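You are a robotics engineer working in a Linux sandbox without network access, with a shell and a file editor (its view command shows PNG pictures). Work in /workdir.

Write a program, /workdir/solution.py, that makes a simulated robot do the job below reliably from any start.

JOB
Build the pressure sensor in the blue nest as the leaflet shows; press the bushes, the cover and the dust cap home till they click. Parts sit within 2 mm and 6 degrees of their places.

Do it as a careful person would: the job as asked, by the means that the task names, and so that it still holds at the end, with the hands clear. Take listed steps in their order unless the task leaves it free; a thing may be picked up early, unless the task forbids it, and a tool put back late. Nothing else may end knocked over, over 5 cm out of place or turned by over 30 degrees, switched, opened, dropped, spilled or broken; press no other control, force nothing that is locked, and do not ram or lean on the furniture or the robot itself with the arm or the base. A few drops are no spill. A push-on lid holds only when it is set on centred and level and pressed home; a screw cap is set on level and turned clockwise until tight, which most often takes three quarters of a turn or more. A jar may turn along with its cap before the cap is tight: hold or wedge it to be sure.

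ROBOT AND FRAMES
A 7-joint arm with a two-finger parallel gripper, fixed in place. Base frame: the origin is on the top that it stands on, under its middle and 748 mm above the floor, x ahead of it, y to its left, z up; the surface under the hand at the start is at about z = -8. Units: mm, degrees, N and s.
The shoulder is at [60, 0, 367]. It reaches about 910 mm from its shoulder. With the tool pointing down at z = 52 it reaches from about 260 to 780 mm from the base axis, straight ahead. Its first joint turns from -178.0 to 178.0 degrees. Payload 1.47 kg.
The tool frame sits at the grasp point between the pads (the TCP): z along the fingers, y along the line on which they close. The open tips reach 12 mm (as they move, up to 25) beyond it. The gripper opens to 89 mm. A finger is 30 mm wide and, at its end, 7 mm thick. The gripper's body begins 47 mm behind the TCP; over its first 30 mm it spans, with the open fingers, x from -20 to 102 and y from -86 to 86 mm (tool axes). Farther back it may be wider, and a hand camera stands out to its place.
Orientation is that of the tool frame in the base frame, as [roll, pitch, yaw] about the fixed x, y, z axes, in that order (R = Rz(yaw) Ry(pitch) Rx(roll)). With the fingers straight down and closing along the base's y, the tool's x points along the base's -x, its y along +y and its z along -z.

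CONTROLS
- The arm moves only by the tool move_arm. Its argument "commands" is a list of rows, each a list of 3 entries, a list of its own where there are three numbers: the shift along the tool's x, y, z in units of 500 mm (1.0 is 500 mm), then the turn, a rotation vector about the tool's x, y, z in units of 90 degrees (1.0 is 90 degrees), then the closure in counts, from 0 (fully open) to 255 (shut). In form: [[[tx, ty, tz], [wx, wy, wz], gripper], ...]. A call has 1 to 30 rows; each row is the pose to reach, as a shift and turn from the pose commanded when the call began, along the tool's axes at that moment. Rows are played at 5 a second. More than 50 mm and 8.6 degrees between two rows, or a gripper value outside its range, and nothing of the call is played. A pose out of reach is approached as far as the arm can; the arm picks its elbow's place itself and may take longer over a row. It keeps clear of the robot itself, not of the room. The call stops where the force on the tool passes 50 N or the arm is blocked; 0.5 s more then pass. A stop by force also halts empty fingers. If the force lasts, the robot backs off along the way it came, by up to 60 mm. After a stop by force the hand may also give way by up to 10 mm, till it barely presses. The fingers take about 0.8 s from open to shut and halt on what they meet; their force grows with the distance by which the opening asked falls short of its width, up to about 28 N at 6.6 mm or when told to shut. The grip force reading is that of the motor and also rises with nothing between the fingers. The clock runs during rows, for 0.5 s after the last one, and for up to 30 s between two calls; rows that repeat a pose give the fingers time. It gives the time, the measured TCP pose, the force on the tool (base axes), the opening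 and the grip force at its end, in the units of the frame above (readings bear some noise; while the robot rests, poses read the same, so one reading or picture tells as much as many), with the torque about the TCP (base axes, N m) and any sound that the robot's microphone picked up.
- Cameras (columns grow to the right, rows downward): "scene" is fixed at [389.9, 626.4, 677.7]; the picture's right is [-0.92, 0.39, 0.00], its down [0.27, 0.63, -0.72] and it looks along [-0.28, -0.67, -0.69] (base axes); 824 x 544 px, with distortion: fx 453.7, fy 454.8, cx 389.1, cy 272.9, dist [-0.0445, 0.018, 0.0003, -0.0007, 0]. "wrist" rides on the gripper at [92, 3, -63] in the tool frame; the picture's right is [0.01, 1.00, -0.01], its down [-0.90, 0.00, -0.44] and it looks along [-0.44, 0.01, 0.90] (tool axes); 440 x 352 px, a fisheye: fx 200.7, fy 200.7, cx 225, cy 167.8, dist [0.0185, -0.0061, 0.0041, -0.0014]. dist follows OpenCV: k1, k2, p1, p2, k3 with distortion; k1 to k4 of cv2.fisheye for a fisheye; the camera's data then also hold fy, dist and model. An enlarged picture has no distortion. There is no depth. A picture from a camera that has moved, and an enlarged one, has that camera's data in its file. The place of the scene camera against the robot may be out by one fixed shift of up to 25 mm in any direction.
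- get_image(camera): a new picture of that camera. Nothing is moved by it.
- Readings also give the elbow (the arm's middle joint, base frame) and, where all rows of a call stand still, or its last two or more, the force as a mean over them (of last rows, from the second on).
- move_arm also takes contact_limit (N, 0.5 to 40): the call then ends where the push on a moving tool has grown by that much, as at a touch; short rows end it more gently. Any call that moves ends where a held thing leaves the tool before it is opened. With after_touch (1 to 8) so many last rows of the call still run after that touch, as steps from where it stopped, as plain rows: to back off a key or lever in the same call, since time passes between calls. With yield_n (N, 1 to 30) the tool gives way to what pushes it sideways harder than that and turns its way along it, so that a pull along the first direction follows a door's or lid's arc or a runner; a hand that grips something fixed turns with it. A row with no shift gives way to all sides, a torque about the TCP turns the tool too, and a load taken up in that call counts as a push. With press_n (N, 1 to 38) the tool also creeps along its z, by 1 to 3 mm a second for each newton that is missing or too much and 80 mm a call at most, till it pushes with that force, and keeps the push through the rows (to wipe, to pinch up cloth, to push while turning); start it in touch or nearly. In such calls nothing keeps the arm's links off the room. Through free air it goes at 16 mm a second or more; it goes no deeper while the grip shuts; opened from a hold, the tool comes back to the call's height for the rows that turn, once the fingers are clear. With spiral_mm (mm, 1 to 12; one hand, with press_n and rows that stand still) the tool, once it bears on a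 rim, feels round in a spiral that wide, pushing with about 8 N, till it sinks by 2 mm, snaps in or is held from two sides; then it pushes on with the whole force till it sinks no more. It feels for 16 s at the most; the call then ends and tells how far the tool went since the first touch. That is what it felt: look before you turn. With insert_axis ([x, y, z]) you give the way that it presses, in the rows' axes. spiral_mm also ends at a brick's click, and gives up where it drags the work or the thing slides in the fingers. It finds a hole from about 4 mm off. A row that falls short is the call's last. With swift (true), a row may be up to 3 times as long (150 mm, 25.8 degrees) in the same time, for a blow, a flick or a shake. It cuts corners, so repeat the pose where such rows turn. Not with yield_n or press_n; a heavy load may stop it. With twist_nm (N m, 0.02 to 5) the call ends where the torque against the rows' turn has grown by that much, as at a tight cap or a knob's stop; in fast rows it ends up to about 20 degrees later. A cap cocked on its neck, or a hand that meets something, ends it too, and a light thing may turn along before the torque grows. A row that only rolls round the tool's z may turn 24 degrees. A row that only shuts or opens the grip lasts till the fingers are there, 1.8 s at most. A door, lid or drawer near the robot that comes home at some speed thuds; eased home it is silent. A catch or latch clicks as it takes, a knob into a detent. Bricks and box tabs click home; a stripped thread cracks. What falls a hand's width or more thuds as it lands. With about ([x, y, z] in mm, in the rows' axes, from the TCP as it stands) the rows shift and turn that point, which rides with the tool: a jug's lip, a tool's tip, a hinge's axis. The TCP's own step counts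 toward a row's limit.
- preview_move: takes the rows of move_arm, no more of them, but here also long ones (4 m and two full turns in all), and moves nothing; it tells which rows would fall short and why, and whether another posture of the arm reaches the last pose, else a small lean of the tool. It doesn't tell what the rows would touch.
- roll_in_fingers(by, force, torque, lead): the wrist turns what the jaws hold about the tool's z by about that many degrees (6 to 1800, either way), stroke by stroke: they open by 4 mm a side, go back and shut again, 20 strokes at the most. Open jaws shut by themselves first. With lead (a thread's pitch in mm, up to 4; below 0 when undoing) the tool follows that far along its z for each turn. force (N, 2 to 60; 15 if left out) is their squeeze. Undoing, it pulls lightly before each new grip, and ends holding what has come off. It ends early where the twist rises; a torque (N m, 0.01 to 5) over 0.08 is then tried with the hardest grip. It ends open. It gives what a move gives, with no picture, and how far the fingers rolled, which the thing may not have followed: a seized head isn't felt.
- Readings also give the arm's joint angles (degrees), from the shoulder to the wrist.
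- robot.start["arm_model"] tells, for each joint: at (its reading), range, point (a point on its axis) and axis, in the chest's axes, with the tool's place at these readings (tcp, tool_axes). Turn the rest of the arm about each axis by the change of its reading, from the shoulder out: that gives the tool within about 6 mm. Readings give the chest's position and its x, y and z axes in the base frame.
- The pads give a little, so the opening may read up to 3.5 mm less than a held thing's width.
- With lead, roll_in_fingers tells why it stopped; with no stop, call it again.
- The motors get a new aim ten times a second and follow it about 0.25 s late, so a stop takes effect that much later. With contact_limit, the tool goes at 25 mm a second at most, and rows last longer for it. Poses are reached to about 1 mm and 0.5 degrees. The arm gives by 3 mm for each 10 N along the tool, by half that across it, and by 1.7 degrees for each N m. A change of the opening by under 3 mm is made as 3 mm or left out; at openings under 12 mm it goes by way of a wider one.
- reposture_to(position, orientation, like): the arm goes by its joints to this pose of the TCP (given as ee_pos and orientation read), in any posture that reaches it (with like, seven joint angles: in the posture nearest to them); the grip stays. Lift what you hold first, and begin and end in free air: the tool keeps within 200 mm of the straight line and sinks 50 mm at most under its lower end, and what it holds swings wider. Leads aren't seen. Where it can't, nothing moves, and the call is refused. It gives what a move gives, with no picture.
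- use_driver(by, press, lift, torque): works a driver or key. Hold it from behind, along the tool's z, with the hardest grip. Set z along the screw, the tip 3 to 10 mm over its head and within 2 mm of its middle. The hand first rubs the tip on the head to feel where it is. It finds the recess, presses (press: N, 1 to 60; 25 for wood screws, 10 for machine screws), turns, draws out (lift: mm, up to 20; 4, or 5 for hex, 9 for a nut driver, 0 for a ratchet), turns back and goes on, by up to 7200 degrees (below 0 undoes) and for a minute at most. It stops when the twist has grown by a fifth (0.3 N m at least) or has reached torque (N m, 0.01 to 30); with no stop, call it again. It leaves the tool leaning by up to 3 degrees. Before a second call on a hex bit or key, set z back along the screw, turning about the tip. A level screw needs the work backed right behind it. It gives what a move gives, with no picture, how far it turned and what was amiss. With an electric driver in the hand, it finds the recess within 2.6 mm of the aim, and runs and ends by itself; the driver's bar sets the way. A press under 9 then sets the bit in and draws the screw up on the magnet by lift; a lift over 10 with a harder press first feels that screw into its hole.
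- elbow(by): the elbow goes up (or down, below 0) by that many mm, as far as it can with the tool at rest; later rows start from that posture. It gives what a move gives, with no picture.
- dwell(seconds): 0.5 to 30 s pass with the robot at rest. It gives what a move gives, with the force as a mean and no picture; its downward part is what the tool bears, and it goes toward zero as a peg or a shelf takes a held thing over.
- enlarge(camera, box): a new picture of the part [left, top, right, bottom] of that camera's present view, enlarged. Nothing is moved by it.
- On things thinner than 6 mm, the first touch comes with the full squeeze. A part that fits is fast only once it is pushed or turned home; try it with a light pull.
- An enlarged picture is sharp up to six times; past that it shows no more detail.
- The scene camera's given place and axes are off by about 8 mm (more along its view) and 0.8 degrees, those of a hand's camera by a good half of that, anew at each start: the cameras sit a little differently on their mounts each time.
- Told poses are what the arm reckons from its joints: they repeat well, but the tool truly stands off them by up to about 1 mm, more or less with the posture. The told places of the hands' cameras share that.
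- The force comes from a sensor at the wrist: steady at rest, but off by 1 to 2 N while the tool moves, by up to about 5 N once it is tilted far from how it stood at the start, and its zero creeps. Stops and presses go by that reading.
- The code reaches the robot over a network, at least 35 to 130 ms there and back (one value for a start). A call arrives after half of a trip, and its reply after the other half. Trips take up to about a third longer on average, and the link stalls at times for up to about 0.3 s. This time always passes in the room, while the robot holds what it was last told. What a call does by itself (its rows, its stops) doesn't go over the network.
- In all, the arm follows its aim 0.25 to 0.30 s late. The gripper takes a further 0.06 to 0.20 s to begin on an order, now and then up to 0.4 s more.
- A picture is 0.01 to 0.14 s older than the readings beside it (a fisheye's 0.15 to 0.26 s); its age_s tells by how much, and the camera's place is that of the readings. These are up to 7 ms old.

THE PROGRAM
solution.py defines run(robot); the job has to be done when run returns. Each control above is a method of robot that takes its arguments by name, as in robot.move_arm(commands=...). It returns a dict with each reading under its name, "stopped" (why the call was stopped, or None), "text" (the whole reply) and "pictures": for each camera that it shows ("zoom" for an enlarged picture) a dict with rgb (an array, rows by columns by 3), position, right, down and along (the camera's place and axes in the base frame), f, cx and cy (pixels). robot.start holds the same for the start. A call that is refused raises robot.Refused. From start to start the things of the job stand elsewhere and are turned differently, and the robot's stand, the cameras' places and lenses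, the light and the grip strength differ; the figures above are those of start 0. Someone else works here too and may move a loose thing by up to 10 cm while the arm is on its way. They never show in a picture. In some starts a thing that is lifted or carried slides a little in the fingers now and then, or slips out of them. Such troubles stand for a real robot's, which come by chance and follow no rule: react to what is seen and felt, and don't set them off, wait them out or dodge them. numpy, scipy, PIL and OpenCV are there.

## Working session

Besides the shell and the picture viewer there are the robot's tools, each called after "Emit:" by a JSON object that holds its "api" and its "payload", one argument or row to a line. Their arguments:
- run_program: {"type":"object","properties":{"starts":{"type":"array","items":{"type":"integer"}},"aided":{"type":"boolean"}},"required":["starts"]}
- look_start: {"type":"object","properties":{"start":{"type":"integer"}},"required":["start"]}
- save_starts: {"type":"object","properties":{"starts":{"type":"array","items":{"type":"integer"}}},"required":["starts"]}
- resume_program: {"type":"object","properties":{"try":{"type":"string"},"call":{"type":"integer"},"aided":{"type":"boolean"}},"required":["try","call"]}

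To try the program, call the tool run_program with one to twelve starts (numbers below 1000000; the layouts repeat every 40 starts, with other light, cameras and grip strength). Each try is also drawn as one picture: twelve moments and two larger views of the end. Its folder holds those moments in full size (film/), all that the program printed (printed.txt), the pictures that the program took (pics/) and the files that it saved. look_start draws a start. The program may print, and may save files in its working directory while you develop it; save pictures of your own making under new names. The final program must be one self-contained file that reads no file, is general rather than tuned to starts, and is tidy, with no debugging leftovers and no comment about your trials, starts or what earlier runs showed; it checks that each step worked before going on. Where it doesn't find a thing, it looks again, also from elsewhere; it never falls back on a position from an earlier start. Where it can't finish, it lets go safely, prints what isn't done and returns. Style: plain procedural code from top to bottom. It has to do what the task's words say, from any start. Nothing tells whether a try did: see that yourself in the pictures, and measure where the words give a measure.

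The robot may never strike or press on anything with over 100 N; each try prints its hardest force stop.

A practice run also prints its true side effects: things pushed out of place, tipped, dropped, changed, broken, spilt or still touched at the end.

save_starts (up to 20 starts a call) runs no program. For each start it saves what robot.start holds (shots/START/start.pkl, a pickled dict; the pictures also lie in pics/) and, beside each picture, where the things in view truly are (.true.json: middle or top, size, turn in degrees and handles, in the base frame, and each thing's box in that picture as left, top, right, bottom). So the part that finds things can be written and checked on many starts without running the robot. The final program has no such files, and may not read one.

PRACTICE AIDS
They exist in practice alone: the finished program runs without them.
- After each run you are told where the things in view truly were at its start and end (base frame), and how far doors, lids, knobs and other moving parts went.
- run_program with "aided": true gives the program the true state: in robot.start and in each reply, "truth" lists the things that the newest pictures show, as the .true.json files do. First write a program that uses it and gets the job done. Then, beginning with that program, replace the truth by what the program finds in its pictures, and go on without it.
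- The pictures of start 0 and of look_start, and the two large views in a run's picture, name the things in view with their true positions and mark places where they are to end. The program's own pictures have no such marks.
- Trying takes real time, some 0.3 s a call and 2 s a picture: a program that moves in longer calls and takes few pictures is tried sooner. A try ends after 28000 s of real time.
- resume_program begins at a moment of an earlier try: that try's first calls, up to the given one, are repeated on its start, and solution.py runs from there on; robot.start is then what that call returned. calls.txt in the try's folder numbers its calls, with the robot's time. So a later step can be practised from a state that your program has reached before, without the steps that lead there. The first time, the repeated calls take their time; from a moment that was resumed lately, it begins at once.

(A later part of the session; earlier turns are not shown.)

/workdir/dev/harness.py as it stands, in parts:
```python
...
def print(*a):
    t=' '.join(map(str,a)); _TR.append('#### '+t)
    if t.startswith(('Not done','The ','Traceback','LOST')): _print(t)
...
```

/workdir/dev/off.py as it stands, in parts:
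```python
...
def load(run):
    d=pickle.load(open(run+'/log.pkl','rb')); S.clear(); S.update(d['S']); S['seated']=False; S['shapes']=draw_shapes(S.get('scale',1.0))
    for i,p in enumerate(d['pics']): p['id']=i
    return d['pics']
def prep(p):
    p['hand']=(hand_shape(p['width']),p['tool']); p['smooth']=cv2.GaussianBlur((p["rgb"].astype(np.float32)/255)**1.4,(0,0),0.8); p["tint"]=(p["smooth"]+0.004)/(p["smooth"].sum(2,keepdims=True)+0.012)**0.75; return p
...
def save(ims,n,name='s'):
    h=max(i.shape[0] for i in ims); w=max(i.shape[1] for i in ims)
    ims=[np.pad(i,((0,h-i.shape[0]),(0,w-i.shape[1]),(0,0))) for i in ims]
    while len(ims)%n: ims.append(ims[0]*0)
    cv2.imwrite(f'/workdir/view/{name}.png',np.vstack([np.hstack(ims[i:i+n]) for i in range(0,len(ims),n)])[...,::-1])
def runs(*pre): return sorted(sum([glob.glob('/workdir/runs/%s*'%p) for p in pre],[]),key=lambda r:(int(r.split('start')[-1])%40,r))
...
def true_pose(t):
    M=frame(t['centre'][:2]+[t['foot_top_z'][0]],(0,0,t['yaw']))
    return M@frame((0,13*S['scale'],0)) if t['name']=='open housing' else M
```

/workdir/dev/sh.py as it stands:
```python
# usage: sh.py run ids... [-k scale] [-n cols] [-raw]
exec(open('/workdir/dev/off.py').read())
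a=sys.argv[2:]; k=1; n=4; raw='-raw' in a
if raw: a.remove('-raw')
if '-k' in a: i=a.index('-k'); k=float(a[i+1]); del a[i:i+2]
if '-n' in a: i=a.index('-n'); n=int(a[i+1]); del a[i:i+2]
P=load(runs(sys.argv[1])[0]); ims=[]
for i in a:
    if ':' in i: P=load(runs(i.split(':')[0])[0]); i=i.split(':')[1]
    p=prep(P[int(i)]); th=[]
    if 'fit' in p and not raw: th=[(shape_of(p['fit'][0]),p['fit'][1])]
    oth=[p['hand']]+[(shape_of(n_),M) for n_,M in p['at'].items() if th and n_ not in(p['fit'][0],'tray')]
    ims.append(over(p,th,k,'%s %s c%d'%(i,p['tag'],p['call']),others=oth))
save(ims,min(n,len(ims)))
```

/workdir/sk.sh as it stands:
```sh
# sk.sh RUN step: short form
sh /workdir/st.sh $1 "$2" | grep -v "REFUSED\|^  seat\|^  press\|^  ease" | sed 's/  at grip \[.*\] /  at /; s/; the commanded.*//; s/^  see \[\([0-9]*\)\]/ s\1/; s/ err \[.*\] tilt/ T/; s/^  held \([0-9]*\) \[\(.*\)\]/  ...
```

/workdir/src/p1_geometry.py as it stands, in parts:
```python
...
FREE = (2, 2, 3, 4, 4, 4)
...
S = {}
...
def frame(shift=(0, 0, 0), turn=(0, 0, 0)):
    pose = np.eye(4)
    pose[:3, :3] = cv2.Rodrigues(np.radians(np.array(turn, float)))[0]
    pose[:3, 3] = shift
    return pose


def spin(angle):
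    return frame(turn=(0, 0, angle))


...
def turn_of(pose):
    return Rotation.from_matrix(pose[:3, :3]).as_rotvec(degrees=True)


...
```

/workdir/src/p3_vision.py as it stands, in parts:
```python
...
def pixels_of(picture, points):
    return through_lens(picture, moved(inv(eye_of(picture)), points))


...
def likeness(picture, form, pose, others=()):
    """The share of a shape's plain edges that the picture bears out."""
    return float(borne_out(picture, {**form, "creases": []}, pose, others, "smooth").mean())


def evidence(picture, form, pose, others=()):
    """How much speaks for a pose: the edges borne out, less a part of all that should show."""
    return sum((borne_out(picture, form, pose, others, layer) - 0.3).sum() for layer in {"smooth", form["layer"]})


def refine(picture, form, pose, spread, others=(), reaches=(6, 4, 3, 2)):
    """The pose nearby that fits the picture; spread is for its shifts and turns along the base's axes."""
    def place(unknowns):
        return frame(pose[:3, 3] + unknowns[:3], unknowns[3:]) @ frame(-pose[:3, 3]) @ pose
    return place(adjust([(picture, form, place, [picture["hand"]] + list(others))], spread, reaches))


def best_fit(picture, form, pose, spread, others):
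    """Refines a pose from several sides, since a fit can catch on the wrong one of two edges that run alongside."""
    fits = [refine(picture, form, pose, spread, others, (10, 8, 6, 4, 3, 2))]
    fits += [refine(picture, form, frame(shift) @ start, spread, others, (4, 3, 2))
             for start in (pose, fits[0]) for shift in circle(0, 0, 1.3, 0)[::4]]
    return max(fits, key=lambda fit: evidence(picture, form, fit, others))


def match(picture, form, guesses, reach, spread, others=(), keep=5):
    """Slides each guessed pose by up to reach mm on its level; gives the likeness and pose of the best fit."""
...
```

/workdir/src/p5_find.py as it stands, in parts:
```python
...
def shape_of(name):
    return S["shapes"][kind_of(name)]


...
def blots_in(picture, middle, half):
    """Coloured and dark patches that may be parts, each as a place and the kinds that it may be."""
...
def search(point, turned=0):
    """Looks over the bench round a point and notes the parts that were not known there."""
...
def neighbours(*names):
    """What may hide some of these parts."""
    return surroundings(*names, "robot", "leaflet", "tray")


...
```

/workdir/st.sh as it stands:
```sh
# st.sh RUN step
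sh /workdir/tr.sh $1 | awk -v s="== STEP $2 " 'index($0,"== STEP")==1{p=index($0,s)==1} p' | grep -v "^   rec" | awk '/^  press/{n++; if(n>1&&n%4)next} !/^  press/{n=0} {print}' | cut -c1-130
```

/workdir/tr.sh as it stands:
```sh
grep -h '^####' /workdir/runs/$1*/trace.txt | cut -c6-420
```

View /workdir/view/s.png

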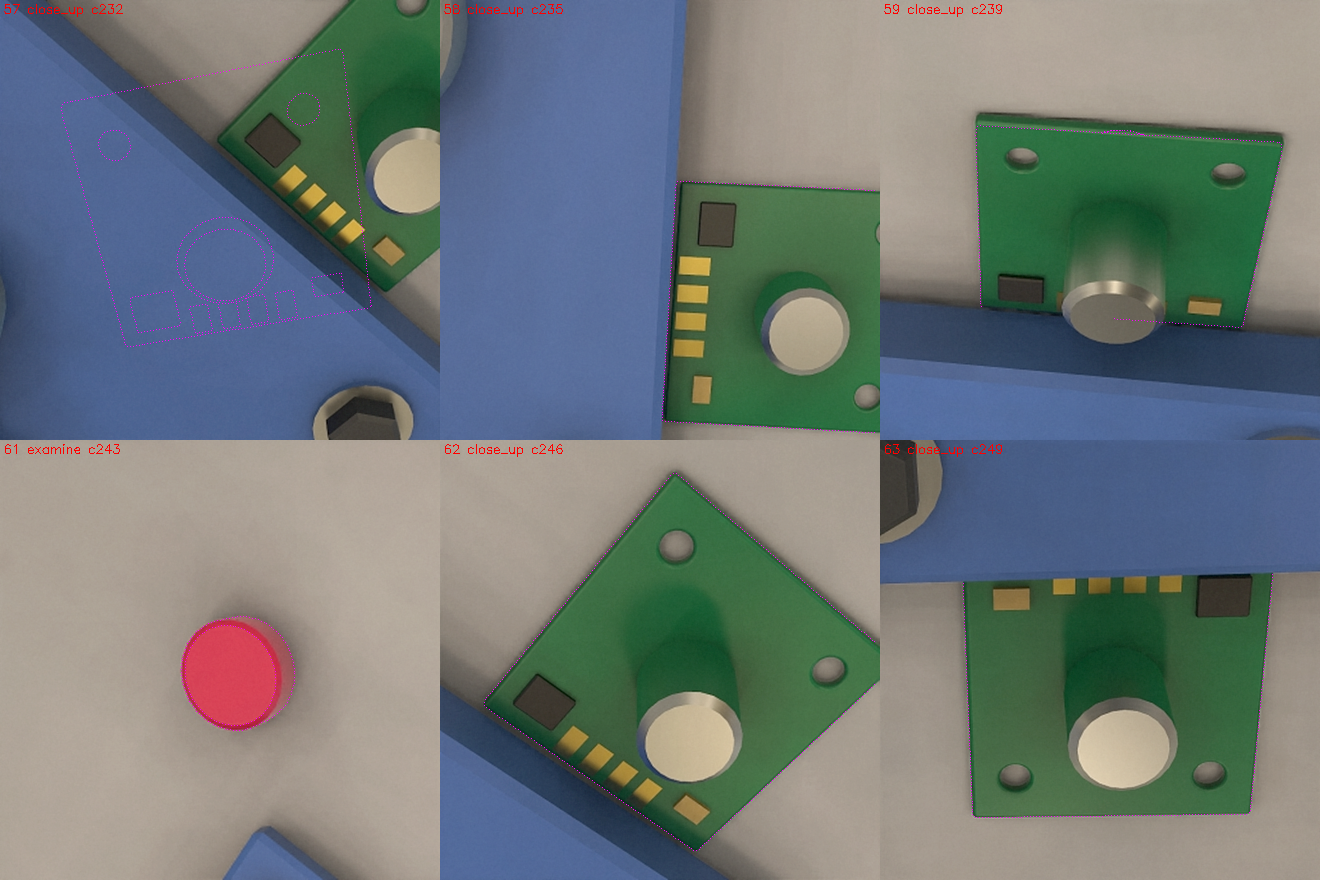

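```bash
cd /workdir && grep -h "^####   see" runs/04[1245]*/trace.txt runs/051*/trace.txt | python3 -c "
import sys,re,numpy as np
z=[]
for l in sys.stdin:
    m=re.search(r'\] (\S+) lean (\S+) err \[(.*?)\]',l)
    if m and float(m.group(1))>.6:
        e=np.array(m.group(3).split(),float)
        if np.hypot(*e[:2])<10 and float(m.group(2))<170: z.append(e[2])
z=np.sort(z); print(len(z),z[:25],z[-25:])"; sh sk.sh 051_start159 "bush 1" | cut -c1-900; sh sk.sh 051_start161 gasket | cut -c1-700; sh sk.sh 051_start163 ring | cut -c1-900
```

```text
2258 [-7.  -6.5 -4.5 -4.5 -4.4 -4.2 -4.  -3.6 -3.2 -3.  -2.9 -2.6 -2.6 -2.6
 -2.5 -2.5 -2.5 -2.4 -2.3 -2.3 -2.3 -2.3 -2.2 -2.2 -2.1] [2.2 2.2 2.3 2.3 2.3 2.4 2.6 2.6 2.7 2.8 2.8 2.8 2.8 3.1 3.2 3.3 3.3 3.3
 3.6 3.8 4.5 4.8 5.2 5.3 7.3]
== STEP bush 1 call 81; s30 0.94 lean 0.0 T 0
M [239. -12.7 0. ] t 138.8; s31 0.91 lean 0.0 T 0; at 0.17 slant 0; grip 16.0 15.6; h32 [ 8.08 0.08 8.66 0.06 25.44 -0.11] 0.26; h33 [ 10.81 -0.47 -10.77 -0.32 26.01 0.55] 0.33; down (0, 0) [ 0.22 -0.15 -5.35] [ 0.1 -0.1 0.1] [0.3, 0.4, -0.3]; s35 0.42 lean 0.0 T 48; s36 0.83 lean 48.6 T 48
M [ 3.5 12.6 49.4] t 195.8; s38 0.87 lean 48.5 T 48; at -0.27 slant 29; grip 16.0 14.8; h39 [ 0.57 0.31 -0.42 0.27 1.17 -0.02] 0.88; s41 0.91 lean 0.1 T 0; s42 0.87 lean 0.1 T 0; s43 0.88 lean 0.0 T 0
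M [110.8 -12.7 0. ] t 273.5; s44 0.92 lean 0.0 T 0; at 0.13 slant 0; grip 16.0 14.8; h45 [ 0.75 -0.01 -0.37 0.16 0.48 -0.16] 0.85; h46 [-0.09 0.25 -0.18 0.13 -0.12 0.2 ] 0.9; down (0, 0) [ 0.12 -0.16 -5.3 ] [-0.1 -0.2 -0.1] [0.2, 0.3, -0.6]; s48 0.96 lean 0.2 T 0
M [0.3 1.5 0.4] t 313.0; ! 187 [299.6, -326.4, 53.0] None snap; s50 0.98 lean 0.0 T 0
M [0.1 0.2 0. ] t 346.3;
== STEP gasket call 265; s69 0.99 lean 0.0 T 0
M [340.6 -13.9 11.5] t 416.1; s70 0.99 lean 0.0 T 0; at 0.68 slant 0; grip 3.8 3.9; h71 [ 0.71 0.04 0.27 -0.25 -0.04 -0.41] 0.86; h72 [-0.31 0.05 0.01 0.06 -0.19 -0.04] 0.9; down (0, 0) [ -0.02 -0.2 -10.25] [0.1 0.1 0.1] [0.1, 1.5, 0.9]; s74 0.92 lean 1.8 T 1
M [0.1 8.2 1.8] t 457.4; ! 316 [443.8, -85.5, 52.0] stopped in row 6: the held thing left the tool; s77 0.81 lean 1.0 T 1
M [0.2 1.6 1. ] t 497.1; ! 337 [444.4, -84.3, 51.5] stopped in row 5: the held thing left the tool; s80 0.86 lean 0.9 T 1
M [0.5 1.5 0.9] t 530.5; s83 0.85 lean 0.7 T 1
M [0.4 1.5 0.7] t 549.1; ! 364 [444.9, -86.0, 51.8] stopped in row 5: the held thing left the tool; s86 0.83 lean 0.7 T 0
M [0.4 1.5 0.7] t 578.8; ! 385 [444.2, -83.6, 51.4] stopped in row 6: the held thing left the tool; s89 0.86 lean 0.0 T 0
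M [0.3 0.3 0.1] t 612.4;
== STEP ring call 233; s62 0.99 lean 0.0 T 0
M [242.2 -19.7 0. ] t 422.2; s63 0.99 lean 0.0 T 0; at -0.29 slant 0; grip 20.2 20.0; h64 [ 0.35 1.63 -0.32 0.31 0.18 -0.36] 0.82; h65 [-0.23 -0.18 -0.01 0.06 -0.08 -0.47] 0.82; down (0, 0) [ 0.51 0.13 -12.49] [ 0.1 -0. -0.2] [0.3, -0.2, -0.2]; h67 [ 0.1 0.05 -0.16 -0.08 -0.39 -0.43] 0.8; down (0, 0) [ -0.15 0.74 -12.56] [-0.3 0. 0.3] [0.1, -0.2, -0.1]; h69 [-0.04 -0.11 0.18 0.06 0.18 -0.68] 0.82; down (1, 0) [ -0.08 0.46 -12.84] [ 0.4 -0. -0.4] [0.2, -0.2, 0.0]; h71 [ 0.06 0.04 -0.11 -0.03 -0.08 -0.73] 0.81; down (-1, 0) [ 0.25 -0.1 -2.28] [-0.2 0.1 0.4] [0.1, -0.1, -0.3]; s73 0.96 lean 0.3 T 0
M [0.9 0.2 0.3] t 489.5;
```

```bash
cd /workdir && sh tr.sh 051_start161 | grep "CAL\|TOUCH"; sh tr.sh 051_start158 | grep "CAL\|TOUCH"; python3 - <<'EOF'
exec(open('/workdir/dev/off.py').read())
for r in runs('051'):
    P=load(r); h=[t for p in P for t in p['truth'] or [] if t['name']=='open housing'][0]
    print(r[-3:],round(S['scale'],3),round(h['size'][0]/106,3),round(S['table'],1),h['foot_top_z'][0],end=' | ')
EOF
echo; sh tr.sh 051_start166 | grep -n "FOUND\|STEP\|TRAY"; sed -n '/STEP bush 1/,/see \[35/p' runs/051_start159/trace.txt | cut -c1-150 | tail -32;  python3 dev/sh.py 051_start159 31 32 33 34 35 36 -n 3
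```

```text
CAL [ 0.25  0.18  0.28  0.04 -0.02 -0.12 -0.01 -0.03 -0.02  0.09 -0.  ] [-1.514  0.981  3.073 -0.196 -0.014 -0.545 -4.872  0.443  1.232  0.521  0.067] [0.9, 0.86, 0.9, 0.89, 0.9]
TOUCH -2.66
CAL [ 0.15  1.04  0.78  0.26 -0.06  0.13  0.01 -0.   -0.2  -0.15 -0.  ] [ 1.889 -0.296 -8.737  0.747  0.127  0.167  8.388  1.213 -1.638 -0.097 -0.025] [0.79, 0.8, 0.79, 0.78, 0.8]
TOUCH -1.59
160 1.077 1.075 -8.0 -8.0 | 161 1.067 1.066 -6.2 -6.0 | 162 1.032 1.028 -6.1 -6.0 | 163 1.062 1.066 -7.0 -7.0 | 164 1.027 1.028 -3.0 -3.0 | 166 1.053 1.057 -9.3 -10.0 | 167 1.01 1.009 -0.1 0.0 | 169 0.922 0.925 -8.1 -8.0 | 191 1.07 1.066 -9.6 -9.0 | 197 0.964 0.962 -7.7 -8.0 | 158 0.975 0.972 -6.9 -8.0 | 159 0.999 1.0 -1.2 -1.0 | 
36:TRAY 0.84
37:FOUND [] 86.4
38:== STEP housing call 52
79:== STEP bush 1 call 154
105:== STEP bush 2 call 202
134:== STEP block call 253
147:== STEP board call 282
160:== STEP ring call 311
173:== STEP gasket call 340
207:== STEP cover call 397
232:== STEP seal call 444
284:== STEP cap call 527
86 145.3 rep [238.8, -557.4, 86.9] [179.9, 0.0, -74.8] F[0.1, -0.1, 0.0] w27.6 g0.1 j[-72, 42, 0, 100, 0, 39, 3]   
87 146.1 mov [238.5, -557.3, 86.9] [180.0, 0.0, -74.8] F[0.0, 0.1, 0.0] w27.6 g0.1 j[-72, 42, 0, 100, 0, 39, 3]   
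####   see [31] 0.91 lean 0.0 err [-0.8  0.3  0.5] tilt 0
89 148.7 mov [238.5, -557.3, 86.9] [180.0, 0.0, -74.8] F[0.1, 0.1, -0.3] w27.6 g0.1 j[-72, 42, 0, 100, 0, 39, 3]   
90 152.0 mov [238.7, -558.4, 39.3] [180.0, 0.0, -74.8] F[0.3, -0.1, -0.4] w27.6 g0.0 j[-72, 48, 0, 98, 0, 34, 2] {'contact_limit': 4}  
91 153.8 mov [238.9, -557.9, 34.6] [180.0, 0.0, -74.8] F[0.1, 0.4, 0.0] w27.6 g0.1 j[-72, 48, 0, 98, 0, 34, 2] {'contact_limit': 3}  
####   at grip [0.1, 0.4, 0.0] 0.17 slant 0
92 155.2 mov [238.9, -558.0, 34.7] [180.0, 0.0, -74.8] F[0.4, 0.5, 0.1] w15.6 g27.8 j[-72, 48, 0, 98, 0, 34, 2]   
93 156.1 mov [238.9, -557.9, 34.7] [180.0, 0.0, -74.8] F[0.1, 0.4, -0.1] w15.6 g28.2 j[-72, 48, 0, 98, 0, 34, 2]   
####   grip 16.0 15.6 [ 0.4 -0.6 -0.3]
94 157.5 mov [237.8, -557.2, 45.5] [180.0, 0.0, -74.8] F[0.4, 0.0, 0.1] w15.6 g27.9 j[-72, 47, 0, 98, 0, 35, 2]   
95 159.1 mov [237.9, -558.2, 86.8] [180.0, 0.0, -74.8] F[0.2, 0.0, -0.2] w14.8 g2.8 j[-72, 42, -1, 99, 0, 39, 2]   
96 161.0 rep [300.4, -326.8, 88.2] [-179.9, 0.1, -83.9] F[0.3, 0.0, -0.6] w13.9 g28.5 j[-51, 18, -2, 142, 2, 20, 29]   
97 162.5 mov [300.4, -327.2, 88.1] [-179.9, 0.1, -83.9] F[0.0, -0.3, -0.3] w13.9 g28.4 j[-51, 18, -2, 142, 2, 20, 29]   
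####   held 32 [ 8.08  0.08  8.66  0.06 25.44 -0.11] 0.26
99 165.2 mov [300.4, -327.2, 88.1] [-179.9, 0.1, -83.9] F[0.4, -0.2, -0.4] w13.9 g27.9 j[-51, 18, -2, 142, 2, 20, 29]   
100 167.0 mov [300.2, -326.9, 64.4] [-179.9, 0.1, -83.9] F[0.1, 0.1, -0.2] w13.9 g27.8 j[-52, 22, -2, 142, 3, 16, 28] {'contact_limit': 4}  
101 168.4 mov [300.1, -326.9, 64.5] [-179.9, 0.1, -83.9] F[0.3, 0.0, -0.2] w13.9 g28.4 j[-52, 22, -2, 142, 3, 16, 28]   
####   held 33 [ 10.81  -0.47 -10.77  -0.32  26.01   0.55] 0.33
####   seat 34 [0.02 0.37 0.03] 0.06 0.8
104 172.2 mov [300.1, -326.7, 62.4] [-179.9, 0.1, -83.9] F[0.1, -0.2, -0.2] w13.9 g27.6 j[-52, 23, -2, 141, 3, 16, 28] {'contact_limit': 4}  
105 174.7 mov [299.8, -327.4, 52.8] [-179.9, 0.1, -83.9] F[0.3, 0.4, -0.3] w13.9 g28.2 j[-52, 24, -2, 141, 3, 15, 28] {'contact_limit': 3}  
####   down (0, 0) [ 0.22 -0.15 -5.35] [ 0.1 -0.1  0.1] [0.3, 0.4, -0.3]
106 176.1 mov [299.8, -327.4, 52.9] [-179.9, 0.1, -83.9] F[0.3, 0.2, -0.1] w13.9 g27.3 j[-52, 24, -2, 141, 3, 15, 28]   
107 177.5 mov [299.8, -327.4, 52.9] [-179.9, 0.1, -83.9] F[0.7, 0.5, -0.1] w13.9 g27.5 j[-52, 24, -2, 141, 3, 15, 28]   
108 178.8 mov [299.8, -327.4, 52.9] [-179.9, 0.1, -83.9] F[0.5, 0.2, 0.0] w23.2 g0.1 j[-52, 24, -2, 141, 3, 15, 28]   
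109 180.2 mov [300.0, -327.0, 63.1] [-179.9, 0.1, -83.9] F[0.2, 0.5, -0.4] w23.2 g0.1 j[-51, 22, -2, 142, 3, 16, 28]   
110 181.6 mov [299.9, -327.2, 104.8] [-179.9, 0.1, -83.9] F[0.6, 0.2, -0.4] w23.2 g0.1 j[-50, 15, -3, 142, 2, 23, 28]   
111 183.1 rep [286.2, -312.2, 135.7] [179.9, 15.0, -54.0] F[0.6, 0.3, -0.2] w23.2 g0.0 j[-54, 14, 0, 132, 0, 48, 0]   
112 183.9 mov [286.4, -312.3, 135.6] [179.9, 15.0, -54.1] F[0.3, 0.0, -0.1] w23.2 g0.1 j[-54, 14, 0, 132, 0, 48, 0]   
####    rec 35 bush [(0, 0.16, -133), (77, 0.45, 80), (174, 0.15, -79), (17, 0.2, -76), (40, 0.2, -87), (61, 0.52, 104)]
####   see [35] 0.42 lean 0.0 err [ 0.9 -2.8 -8.7] tilt 48
```

View /workdir/view/s.png

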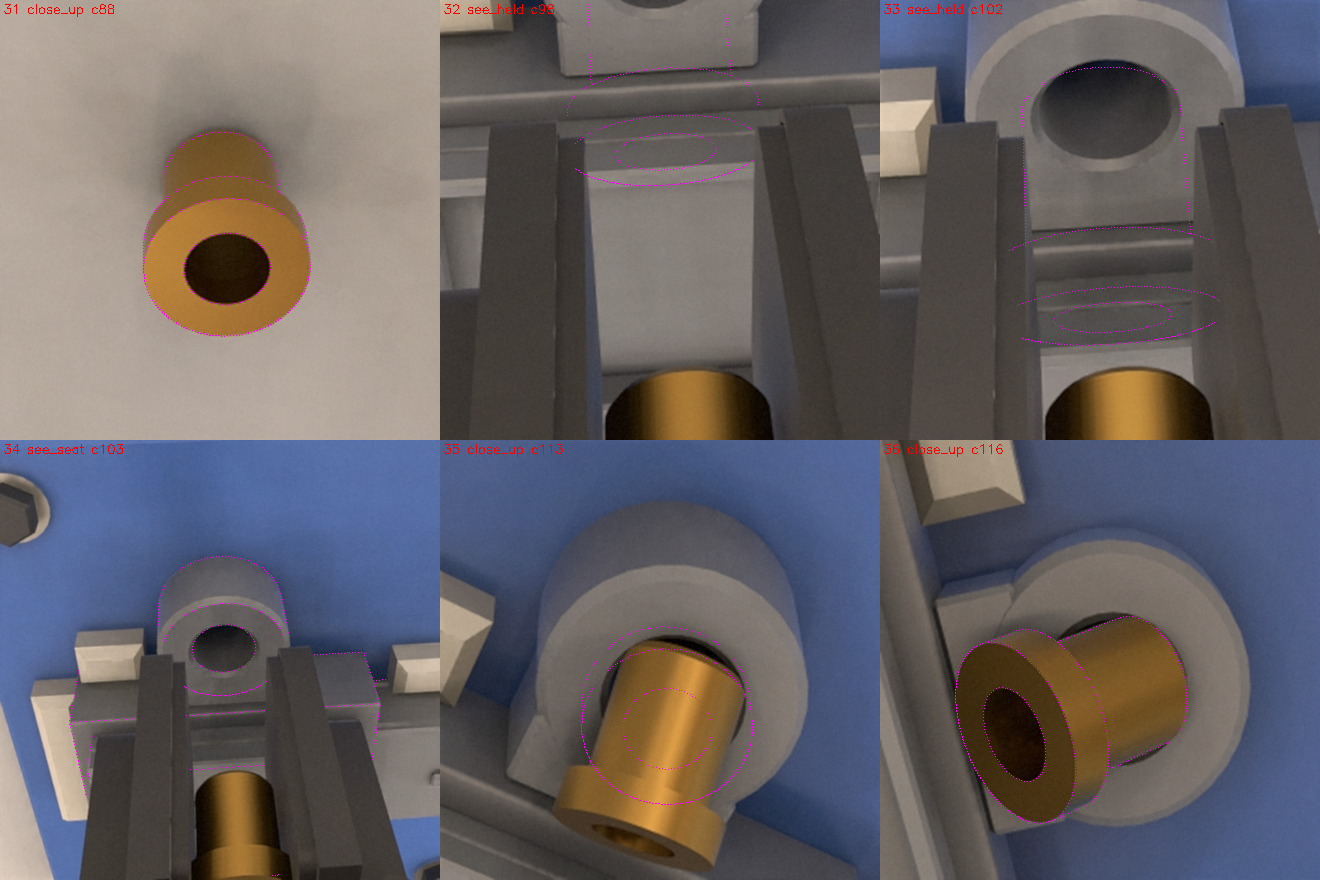

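```bash
cd /workdir && python3 - <<'EOF'
import glob,re,collections,numpy as np
D=collections.defaultdict(list)
for r in sorted(glob.glob('runs/04[1245]*')+glob.glob('runs/051*')):
    T=open(r+'/trace.txt').read()
    for s in re.split(r'#### == STEP ',T)[1:]:
        n=s.split()[0]
        for i,x in re.findall(r'####   held (\d+) .* (\S+)$',s,re.M): D[n].append((float(x),r[5:8]+r[14:]+':'+i))
for n,v in D.items(): print(n,len(v),sorted(v)[:5])
EOF
sh sk.sh 051_start166 housing | cut -c1-1200; sh sk.sh 051_start166 seal | cut -c1-700;  sh sk.sh 051_start160 housing | cut -c1-700
```

```text
housing 92 [(0.57, '045140:26'), (0.57, '045140:39'), (0.58, '045140:27'), (0.6, '045140:29'), (0.6, '045140:35')]
bush 186 [(0.26, '051159:32'), (0.33, '051159:33'), (0.71, '042109:42'), (0.71, '051158:32'), (0.72, '04193:48')]
block 123 [(0.24, '042110:177'), (0.25, '042110:165'), (0.26, '042110:169'), (0.28, '042110:164'), (0.28, '042110:171')]
board 86 [(0.56, '044151:142'), (0.72, '04198:68'), (0.74, '04198:69'), (0.74, '042101:58'), (0.74, '042108:58')]
ring 94 [(0.72, '051158:64'), (0.73, '051158:65'), (0.76, '04191:69'), (0.76, '04194:64'), (0.76, '042102:82')]
gasket 82 [(0.77, '04191:83'), (0.77, '051158:71'), (0.78, '042101:71'), (0.79, '04194:71'), (0.79, '04194:72')]
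cover 77 [(0.57, '04191:92'), (0.58, '042102:99'), (0.59, '051197:82'), (0.62, '045140:102'), (0.64, '042110:274')]
seal 75 [(0.39, '04198:101'), (0.46, '04198:102'), (0.76, '042102:107'), (0.78, '042102:108'), (0.79, '045125:94')]
cap 79 [(0.82, '04196:106'), (0.82, '045145:106'), (0.83, '04191:112'), (0.83, '042104:100'), (0.84, '04194:100')]
== STEP housing call 52; s23 0.73 lean 0.0 T 0
M [212.7 -12.8 10.4] t 90.0; s24 0.08 lean 0.0 T 0; s35 0.75 lean 0.2 T 0; s36 0.58 lean 0.0 T 0
M [239.1 -12.9 169.3] t 257.1; s37 0.69 lean 0.0 T 0; s48 0.76 lean 0.2 T 0; s49 0.72 lean 0.0 T 0
M [239.3 -12.8 10.8] t 419.2; s50 0.65 lean 0.0 T 0; at 0.29 slant 10; grip 27.0 27.2; h51 [-0.46 -0.86 0.18 -0.24 0.39 -0.91] 0.72; h52 [-0.48 -0.13 0.13 -0.27 -0.13 -0.17] 0.7; down (0, 0) [ 0.37 0.1 -0.06] [-0.1 -0.1 -0.1] [0.3, 0.0, 1.6]; s54 0.84 lean 0.2 T 0
M [ 0.4 -0.2 0.2] t 459.5;
== STEP seal call 444; s114 1.0 lean 0.0 T 0
M [300.9 -42. 0. ] t 907.7; s115 1.0 lean 0.0 T 0; at -0.52 slant 0; grip 25.3 24.8; h116 [-0.24 -0.56 0.11 -0.2 0.21 -0.02] 0.96; h117 [-0.07 0. 0. -0.07 0. 0.07] 0.93; down (0, 0) [ -0.24 0. -22.22] [-0.1 -0.3 0. ] [-0.7, -0.8, 0.4]; s119 0.99 lean 0.6 T 1
M [ 0.5 22.1 0.7] t 943.1; s122 0.98 lean 1.4 T 1
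M [ 0.8 -0.1 1.4] t 1011.4;
== STEP housing call 52; s23 0.8 lean 0.0 T 0
M [185.8 -13.2 5.4] t 82.4; s24 0.83 lean 0.0 T 0; at 7.23 slant 0; s26 0.8 lean 0.1 T 0; s27 0.91 lean 0.0 T 0; s28 0.81 lean 0.0 T 0
M [162.9 -12.9 6. ] t 125.9; s29 0.82 lean 0.0 T 0; at 0.32 slant 10; grip 45.2 45.2; h30 [-0.28 0.4 0.11 0.21 0.32 -0.09] 0.83; h31 [-0.06 0.13 -0.02 -0.02 0.02 -0.07] 0.82; down (0, 0) [ 0.16 0.05 -0.31] [ 0.2 -0.1 -0.1] [0.4, -0.5, 0.2]; s33 0.81 lean 0.5 T 0
M [ 0.4 -0.1 0.5] t 165.2;
```

```bash
cd /workdir && sh tr.sh 051_start166 | sed -n '/STEP housing/,/STEP bush 1/p' | grep "rec\|see" | cut -c1-170; python3 dev/sh.py 051_start166 24 25 26 34 35 36 37 38 -n 4
```

```text
  see [23] 0.73 lean 0.0 err [ 0.   0.6 -0.2] tilt 0
   rec 24 housing [(0, 0.11, -139), (89, 0.12, -130), (175, 0.19, -40), (15, 0.11, -96), (35, 0.17, -53), (62, 0.12, -139)]
  see [24] 0.08 lean 0.0 err [-25.   67.6  -0.2] tilt 0
   rec 26 housing [(0, 0.52, 148), (88, 0.2, -37), (178, 0.38, 25), (17, 0.2, -64), (36, 0.16, -67), (60, 0.32, 7)]
   rec 26 cover [(0, 0.28, -5), (91, 0.43, 22), (127, 0.35, 7), (16, 0.28, -5), (35, 0.3, -1), (60, 0.26, -12)]
   rec 27 housing [(0, 0.21, -51), (89, 0.32, 6), (179, 0.34, 8), (1, 0.22, -43), (38, 0.2, -67), (58, 0.19, -65)]
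   rec 28 housing [(0, 0.24, -41), (92, 0.25, -22), (175, 0.25, -10), (10, 0.24, -39), (35, 0.18, -78), (69, 0.32, 8)]
   rec 29 housing [(0, 0.23, -46), (92, 0.33, 10), (173, 0.31, 3), (12, 0.23, -45), (33, 0.17, -84), (60, 0.24, -33)]
   rec 30 housing [(0, 0.15, -82), (89, 0.42, 36), (177, 0.44, 34), (23, 0.28, -10), (36, 0.23, -45), (63, 0.19, -48)]
   rec 31 housing [(0, 0.23, -46), (90, 0.39, 33), (177, 0.38, 18), (8, 0.27, -21), (40, 0.18, -75), (62, 0.15, -71)]
   rec 35 housing [(0, 0.75, 260), (89, 0.23, -25), (177, 0.47, 50)]
   rec 35 cover [(0, 0.43, 29), (88, 0.31, 2), (134, 0.34, 7), (14, 0.35, 13), (36, 0.29, -2), (62, 0.23, -18)]
  see [35] 0.75 lean 0.2 err [-3.3  2.6 -0.4] tilt 0
   rec 36 housing [(0, 0.35, 41), (90, 0.14, -126), (178, 0.19, -33), (16, 0.31, 8), (39, 0.21, -83), (53, 0.17, -104)]
  see [36] 0.58 lean 0.0 err [-6.1 27.2 -0.3] tilt 0
  see [37] 0.69 lean 0.0 err [ 0.2  1.1 -0.3] tilt 0
   rec 39 housing [(0, 0.22, -58), (89, 0.19, -41), (179, 0.46, 51), (14, 0.15, -120), (35, 0.14, -130), (57, 0.4, 37)]
   rec 39 cover [(0, 0.25, -13), (87, 0.55, 43), (132, 0.4, 15), (17, 0.3, 0), (34, 0.22, -22), (61, 0.39, 15)]
   rec 40 housing [(0, 0.2, -57), (88, 0.41, 45), (179, 0.33, 7), (3, 0.23, -42), (37, 0.17, -92), (60, 0.15, -52)]
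   rec 41 housing [(0, 0.23, -50), (92, 0.27, -13), (178, 0.25, -12), (11, 0.22, -57), (36, 0.19, -76), (67, 0.42, 42)]
   rec 42 housing [(0, 0.21, -60), (92, 0.31, 4), (179, 0.3, 1), (7, 0.3, 0), (37, 0.21, -57), (58, 0.19, -44)]
   rec 43 housing [(0, 0.16, -82), (90, 0.45, 49), (175, 0.49, 48), (20, 0.25, -36), (36, 0.23, -42), (64, 0.17, -60)]
   rec 44 housing [(0, 0.25, -35), (91, 0.36, 22), (178, 0.38, 19), (10, 0.26, -26), (39, 0.18, -79), (63, 0.16, -68)]
   rec 48 housing [(0, 0.76, 265), (88, 0.24, -19), (176, 0.54, 70)]
   rec 48 cover [(0, 0.43, 28), (89, 0.29, -3), (133, 0.35, 8), (10, 0.35, 12), (35, 0.29, -2), (59, 0.24, -11)]
  see [48] 0.76 lean 0.2 err [-3.1  2.7 -0.3] tilt 0
  see [49] 0.72 lean 0.0 err [ 0.   0.5 -0.3] tilt 0
  see [50] 0.65 lean 0.0 err [ 0.1  2.  -0.2] tilt 0
  see [54] 0.84 lean 0.2 err [0.3 0.7 0.3] tilt 0
```

View /workdir/view/s.png

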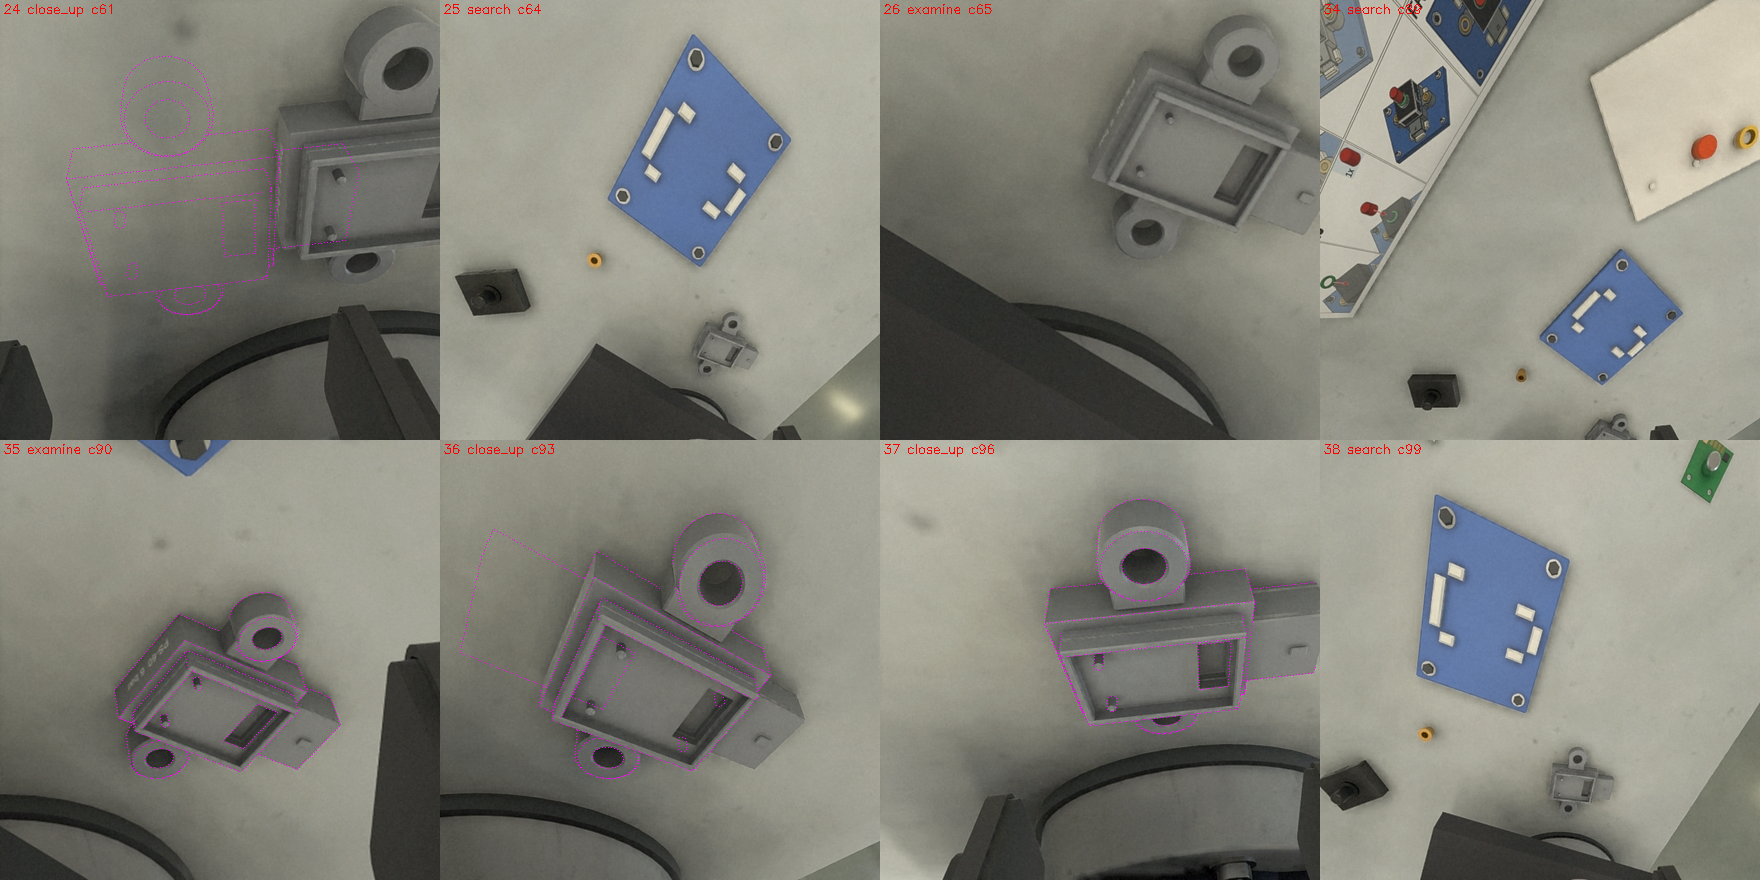

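```bash
cd /workdir && cat > /tmp/t1.py <<'EOF'
exec(open('/workdir/dev/off.py').read())
P=load(runs('051_start166')[0]); p=prep(P[36]); S.update(at=dict(p['at']),done=[],tried=[])
form=shape_of('housing'); others=neighbours('housing'); t=[t for t in p['truth'] if t['name']=='open housing'][0]; T=true_pose(t)
def d(M): e=inv(T)@M; return e[:3,3].round(1),turn_of(e).round(1),round(likeness(p,form,M,others),2),round(evidence(p,form,M,others))
print(d(S['at']['housing']))
for turn in (0,90,180,270):
    M=match(p,form,[S['at']['housing']@spin(turn)],8,FREE,others)[1]; print(turn,d(M),d(best_fit(p,form,M,FREE,others)))
print(d(refine(p,form,T,FREE,others)))
for i in (25,38):
    q=prep(P[i]); S['at']=dict(q['at']); print([(b[0].round(),b[1]) for b in blots_in(q,q['point'],320) if 'cover' in b[1]],t['centre'])
EOF
python3 /tmp/t1.py
```

```text
(array([-2.4,  3.3,  0.4]), array([-0. , -0.2, -0.5]), 0.2, -80)
0 (array([ 1.1,  0.2, -0.1]), array([-0.5,  1.5, -1.1]), 0.5, 156) (array([0.5, 0.3, 0.2]), array([-0.3, -0.3, -0.3]), 0.74, 337)
90 (array([-3.6, 12.7,  2.8]), array([ 1.3, -0.3, 89.5]), 0.18, -91) (array([-5.9, 12.9,  2.8]), array([ 1.2, -0.7, 89.4]), 0.25, -40)
180 (array([1.4, 0.3, 0.2]), array([  2.2,   0.6, 179.1]), 0.38, 64) (array([0.5, 0.3, 0.3]), array([ -0.5,   0.5, 179.7]), 0.58, 217)
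270 (array([-8. ,  9.3, -2.2]), array([ -0.5,  -1.1, -90.5]), 0.26, -32) (array([-8.1,  7.6, -2.1]), array([  0.5,   0. , -90.5]), 0.28, -16)
(array([0.5, 0.3, 0.2]), array([-0.3, -0.3, -0.3]), 0.74, 335)
[(array([154.,  68.,   3.]), ['housing', 'cover']), (array([ 92., 350.,   3.]), ['housing', 'cover'])] [207.0, 47.0, 4.0]
[(array([134.,  59.,   3.]), ['housing', 'cover']), (array([ 94., 347.,   3.]), ['housing', 'cover'])] [207.0, 47.0, 4.0]
```

```bash
cd /workdir && cat >> /tmp/t1.py <<'EOF'
S['at']=dict(p['at'])
g=[S['at']['housing']@spin(turn) for turn in (0,90,180,270)]
print(d(match(p,form,g,8,FREE,others)[1]))
rng=np.random.default_rng(0)
for k in range(6):
    J=frame(rng.normal(0,.1,3))
    print([d(match(p,form,[J@x],8,FREE,others)[1]) for x in g[::2]])
print((p['position']-(p['tool']@S['camera'])[:3,3]))
EOF
python3 /tmp/t1.py | tail -8
```

```text
(array([0.5, 0.4, 0.3]), array([ -0.5,   0.4, 179.7]), 0.58, 216)
[(array([1. , 0.2, 0. ]), array([-0.5,  0.8, -0.9]), 0.49, 146), (array([1.4, 0.2, 0.1]), array([  2.2,   0.7, 179. ]), 0.38, 66)]
[(array([0.5, 0.3, 0.1]), array([-0.3, -0. , -0.4]), 0.73, 326), (array([1.4, 0.3, 0.2]), array([  2.2,   0.5, 179.1]), 0.39, 68)]
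[(array([ 1.1,  0.2, -0.1]), array([-0.5,  1.5, -1.1]), 0.51, 159), (array([1.5, 0.3, 0.2]), array([  2.3,   0.3, 179.1]), 0.4, 78)]
[(array([0.5, 0.3, 0.2]), array([-0.3, -0.3, -0.3]), 0.74, 335), (array([1.3, 0.2, 0.1]), array([  2.1,   1. , 179. ]), 0.39, 67)]
[(array([0.5, 0.3, 0.2]), array([-0.3, -0.3, -0.3]), 0.74, 337), (array([0.8, 0.2, 0.1]), array([  0.9,   1. , 179.1]), 0.4, 81)]
[(array([0.5, 0.3, 0.2]), array([-0.3, -0.3, -0.3]), 0.74, 334), (array([1.3, 0.2, 0.1]), array([  2.1,   0.9, 179. ]), 0.38, 64)]
[-0.2   0.38 -0.36]
```

```bash
cd /workdir && cat > /tmp/t2.py <<'EOF'
exec(open('/workdir/dev/off.py').read())
P=load(runs('051_start166')[0]); ims=[]
for i in (24,26,35,37):
    p=prep(P[i]); im=(255*(p['rgb']/255)**.6).astype(np.uint8).copy()
    for r,c in ((140,(255,0,0)),(150,(0,255,0)),(160,(0,0,255)),(170,(255,255,0))):
        a=np.radians(np.arange(-60,90,.5)); u=pixels_of(p,np.c_[r*np.cos(a),r*np.sin(a),0*a]).round().astype(int)
        u=u[((u>=0)&(u<440)).all(1)]; im[u[:,1],u[:,0]]=c
    ims.append(im)
save(ims,4)
EOF
python3 /tmp/t2.py
```

```text
(no output)
```

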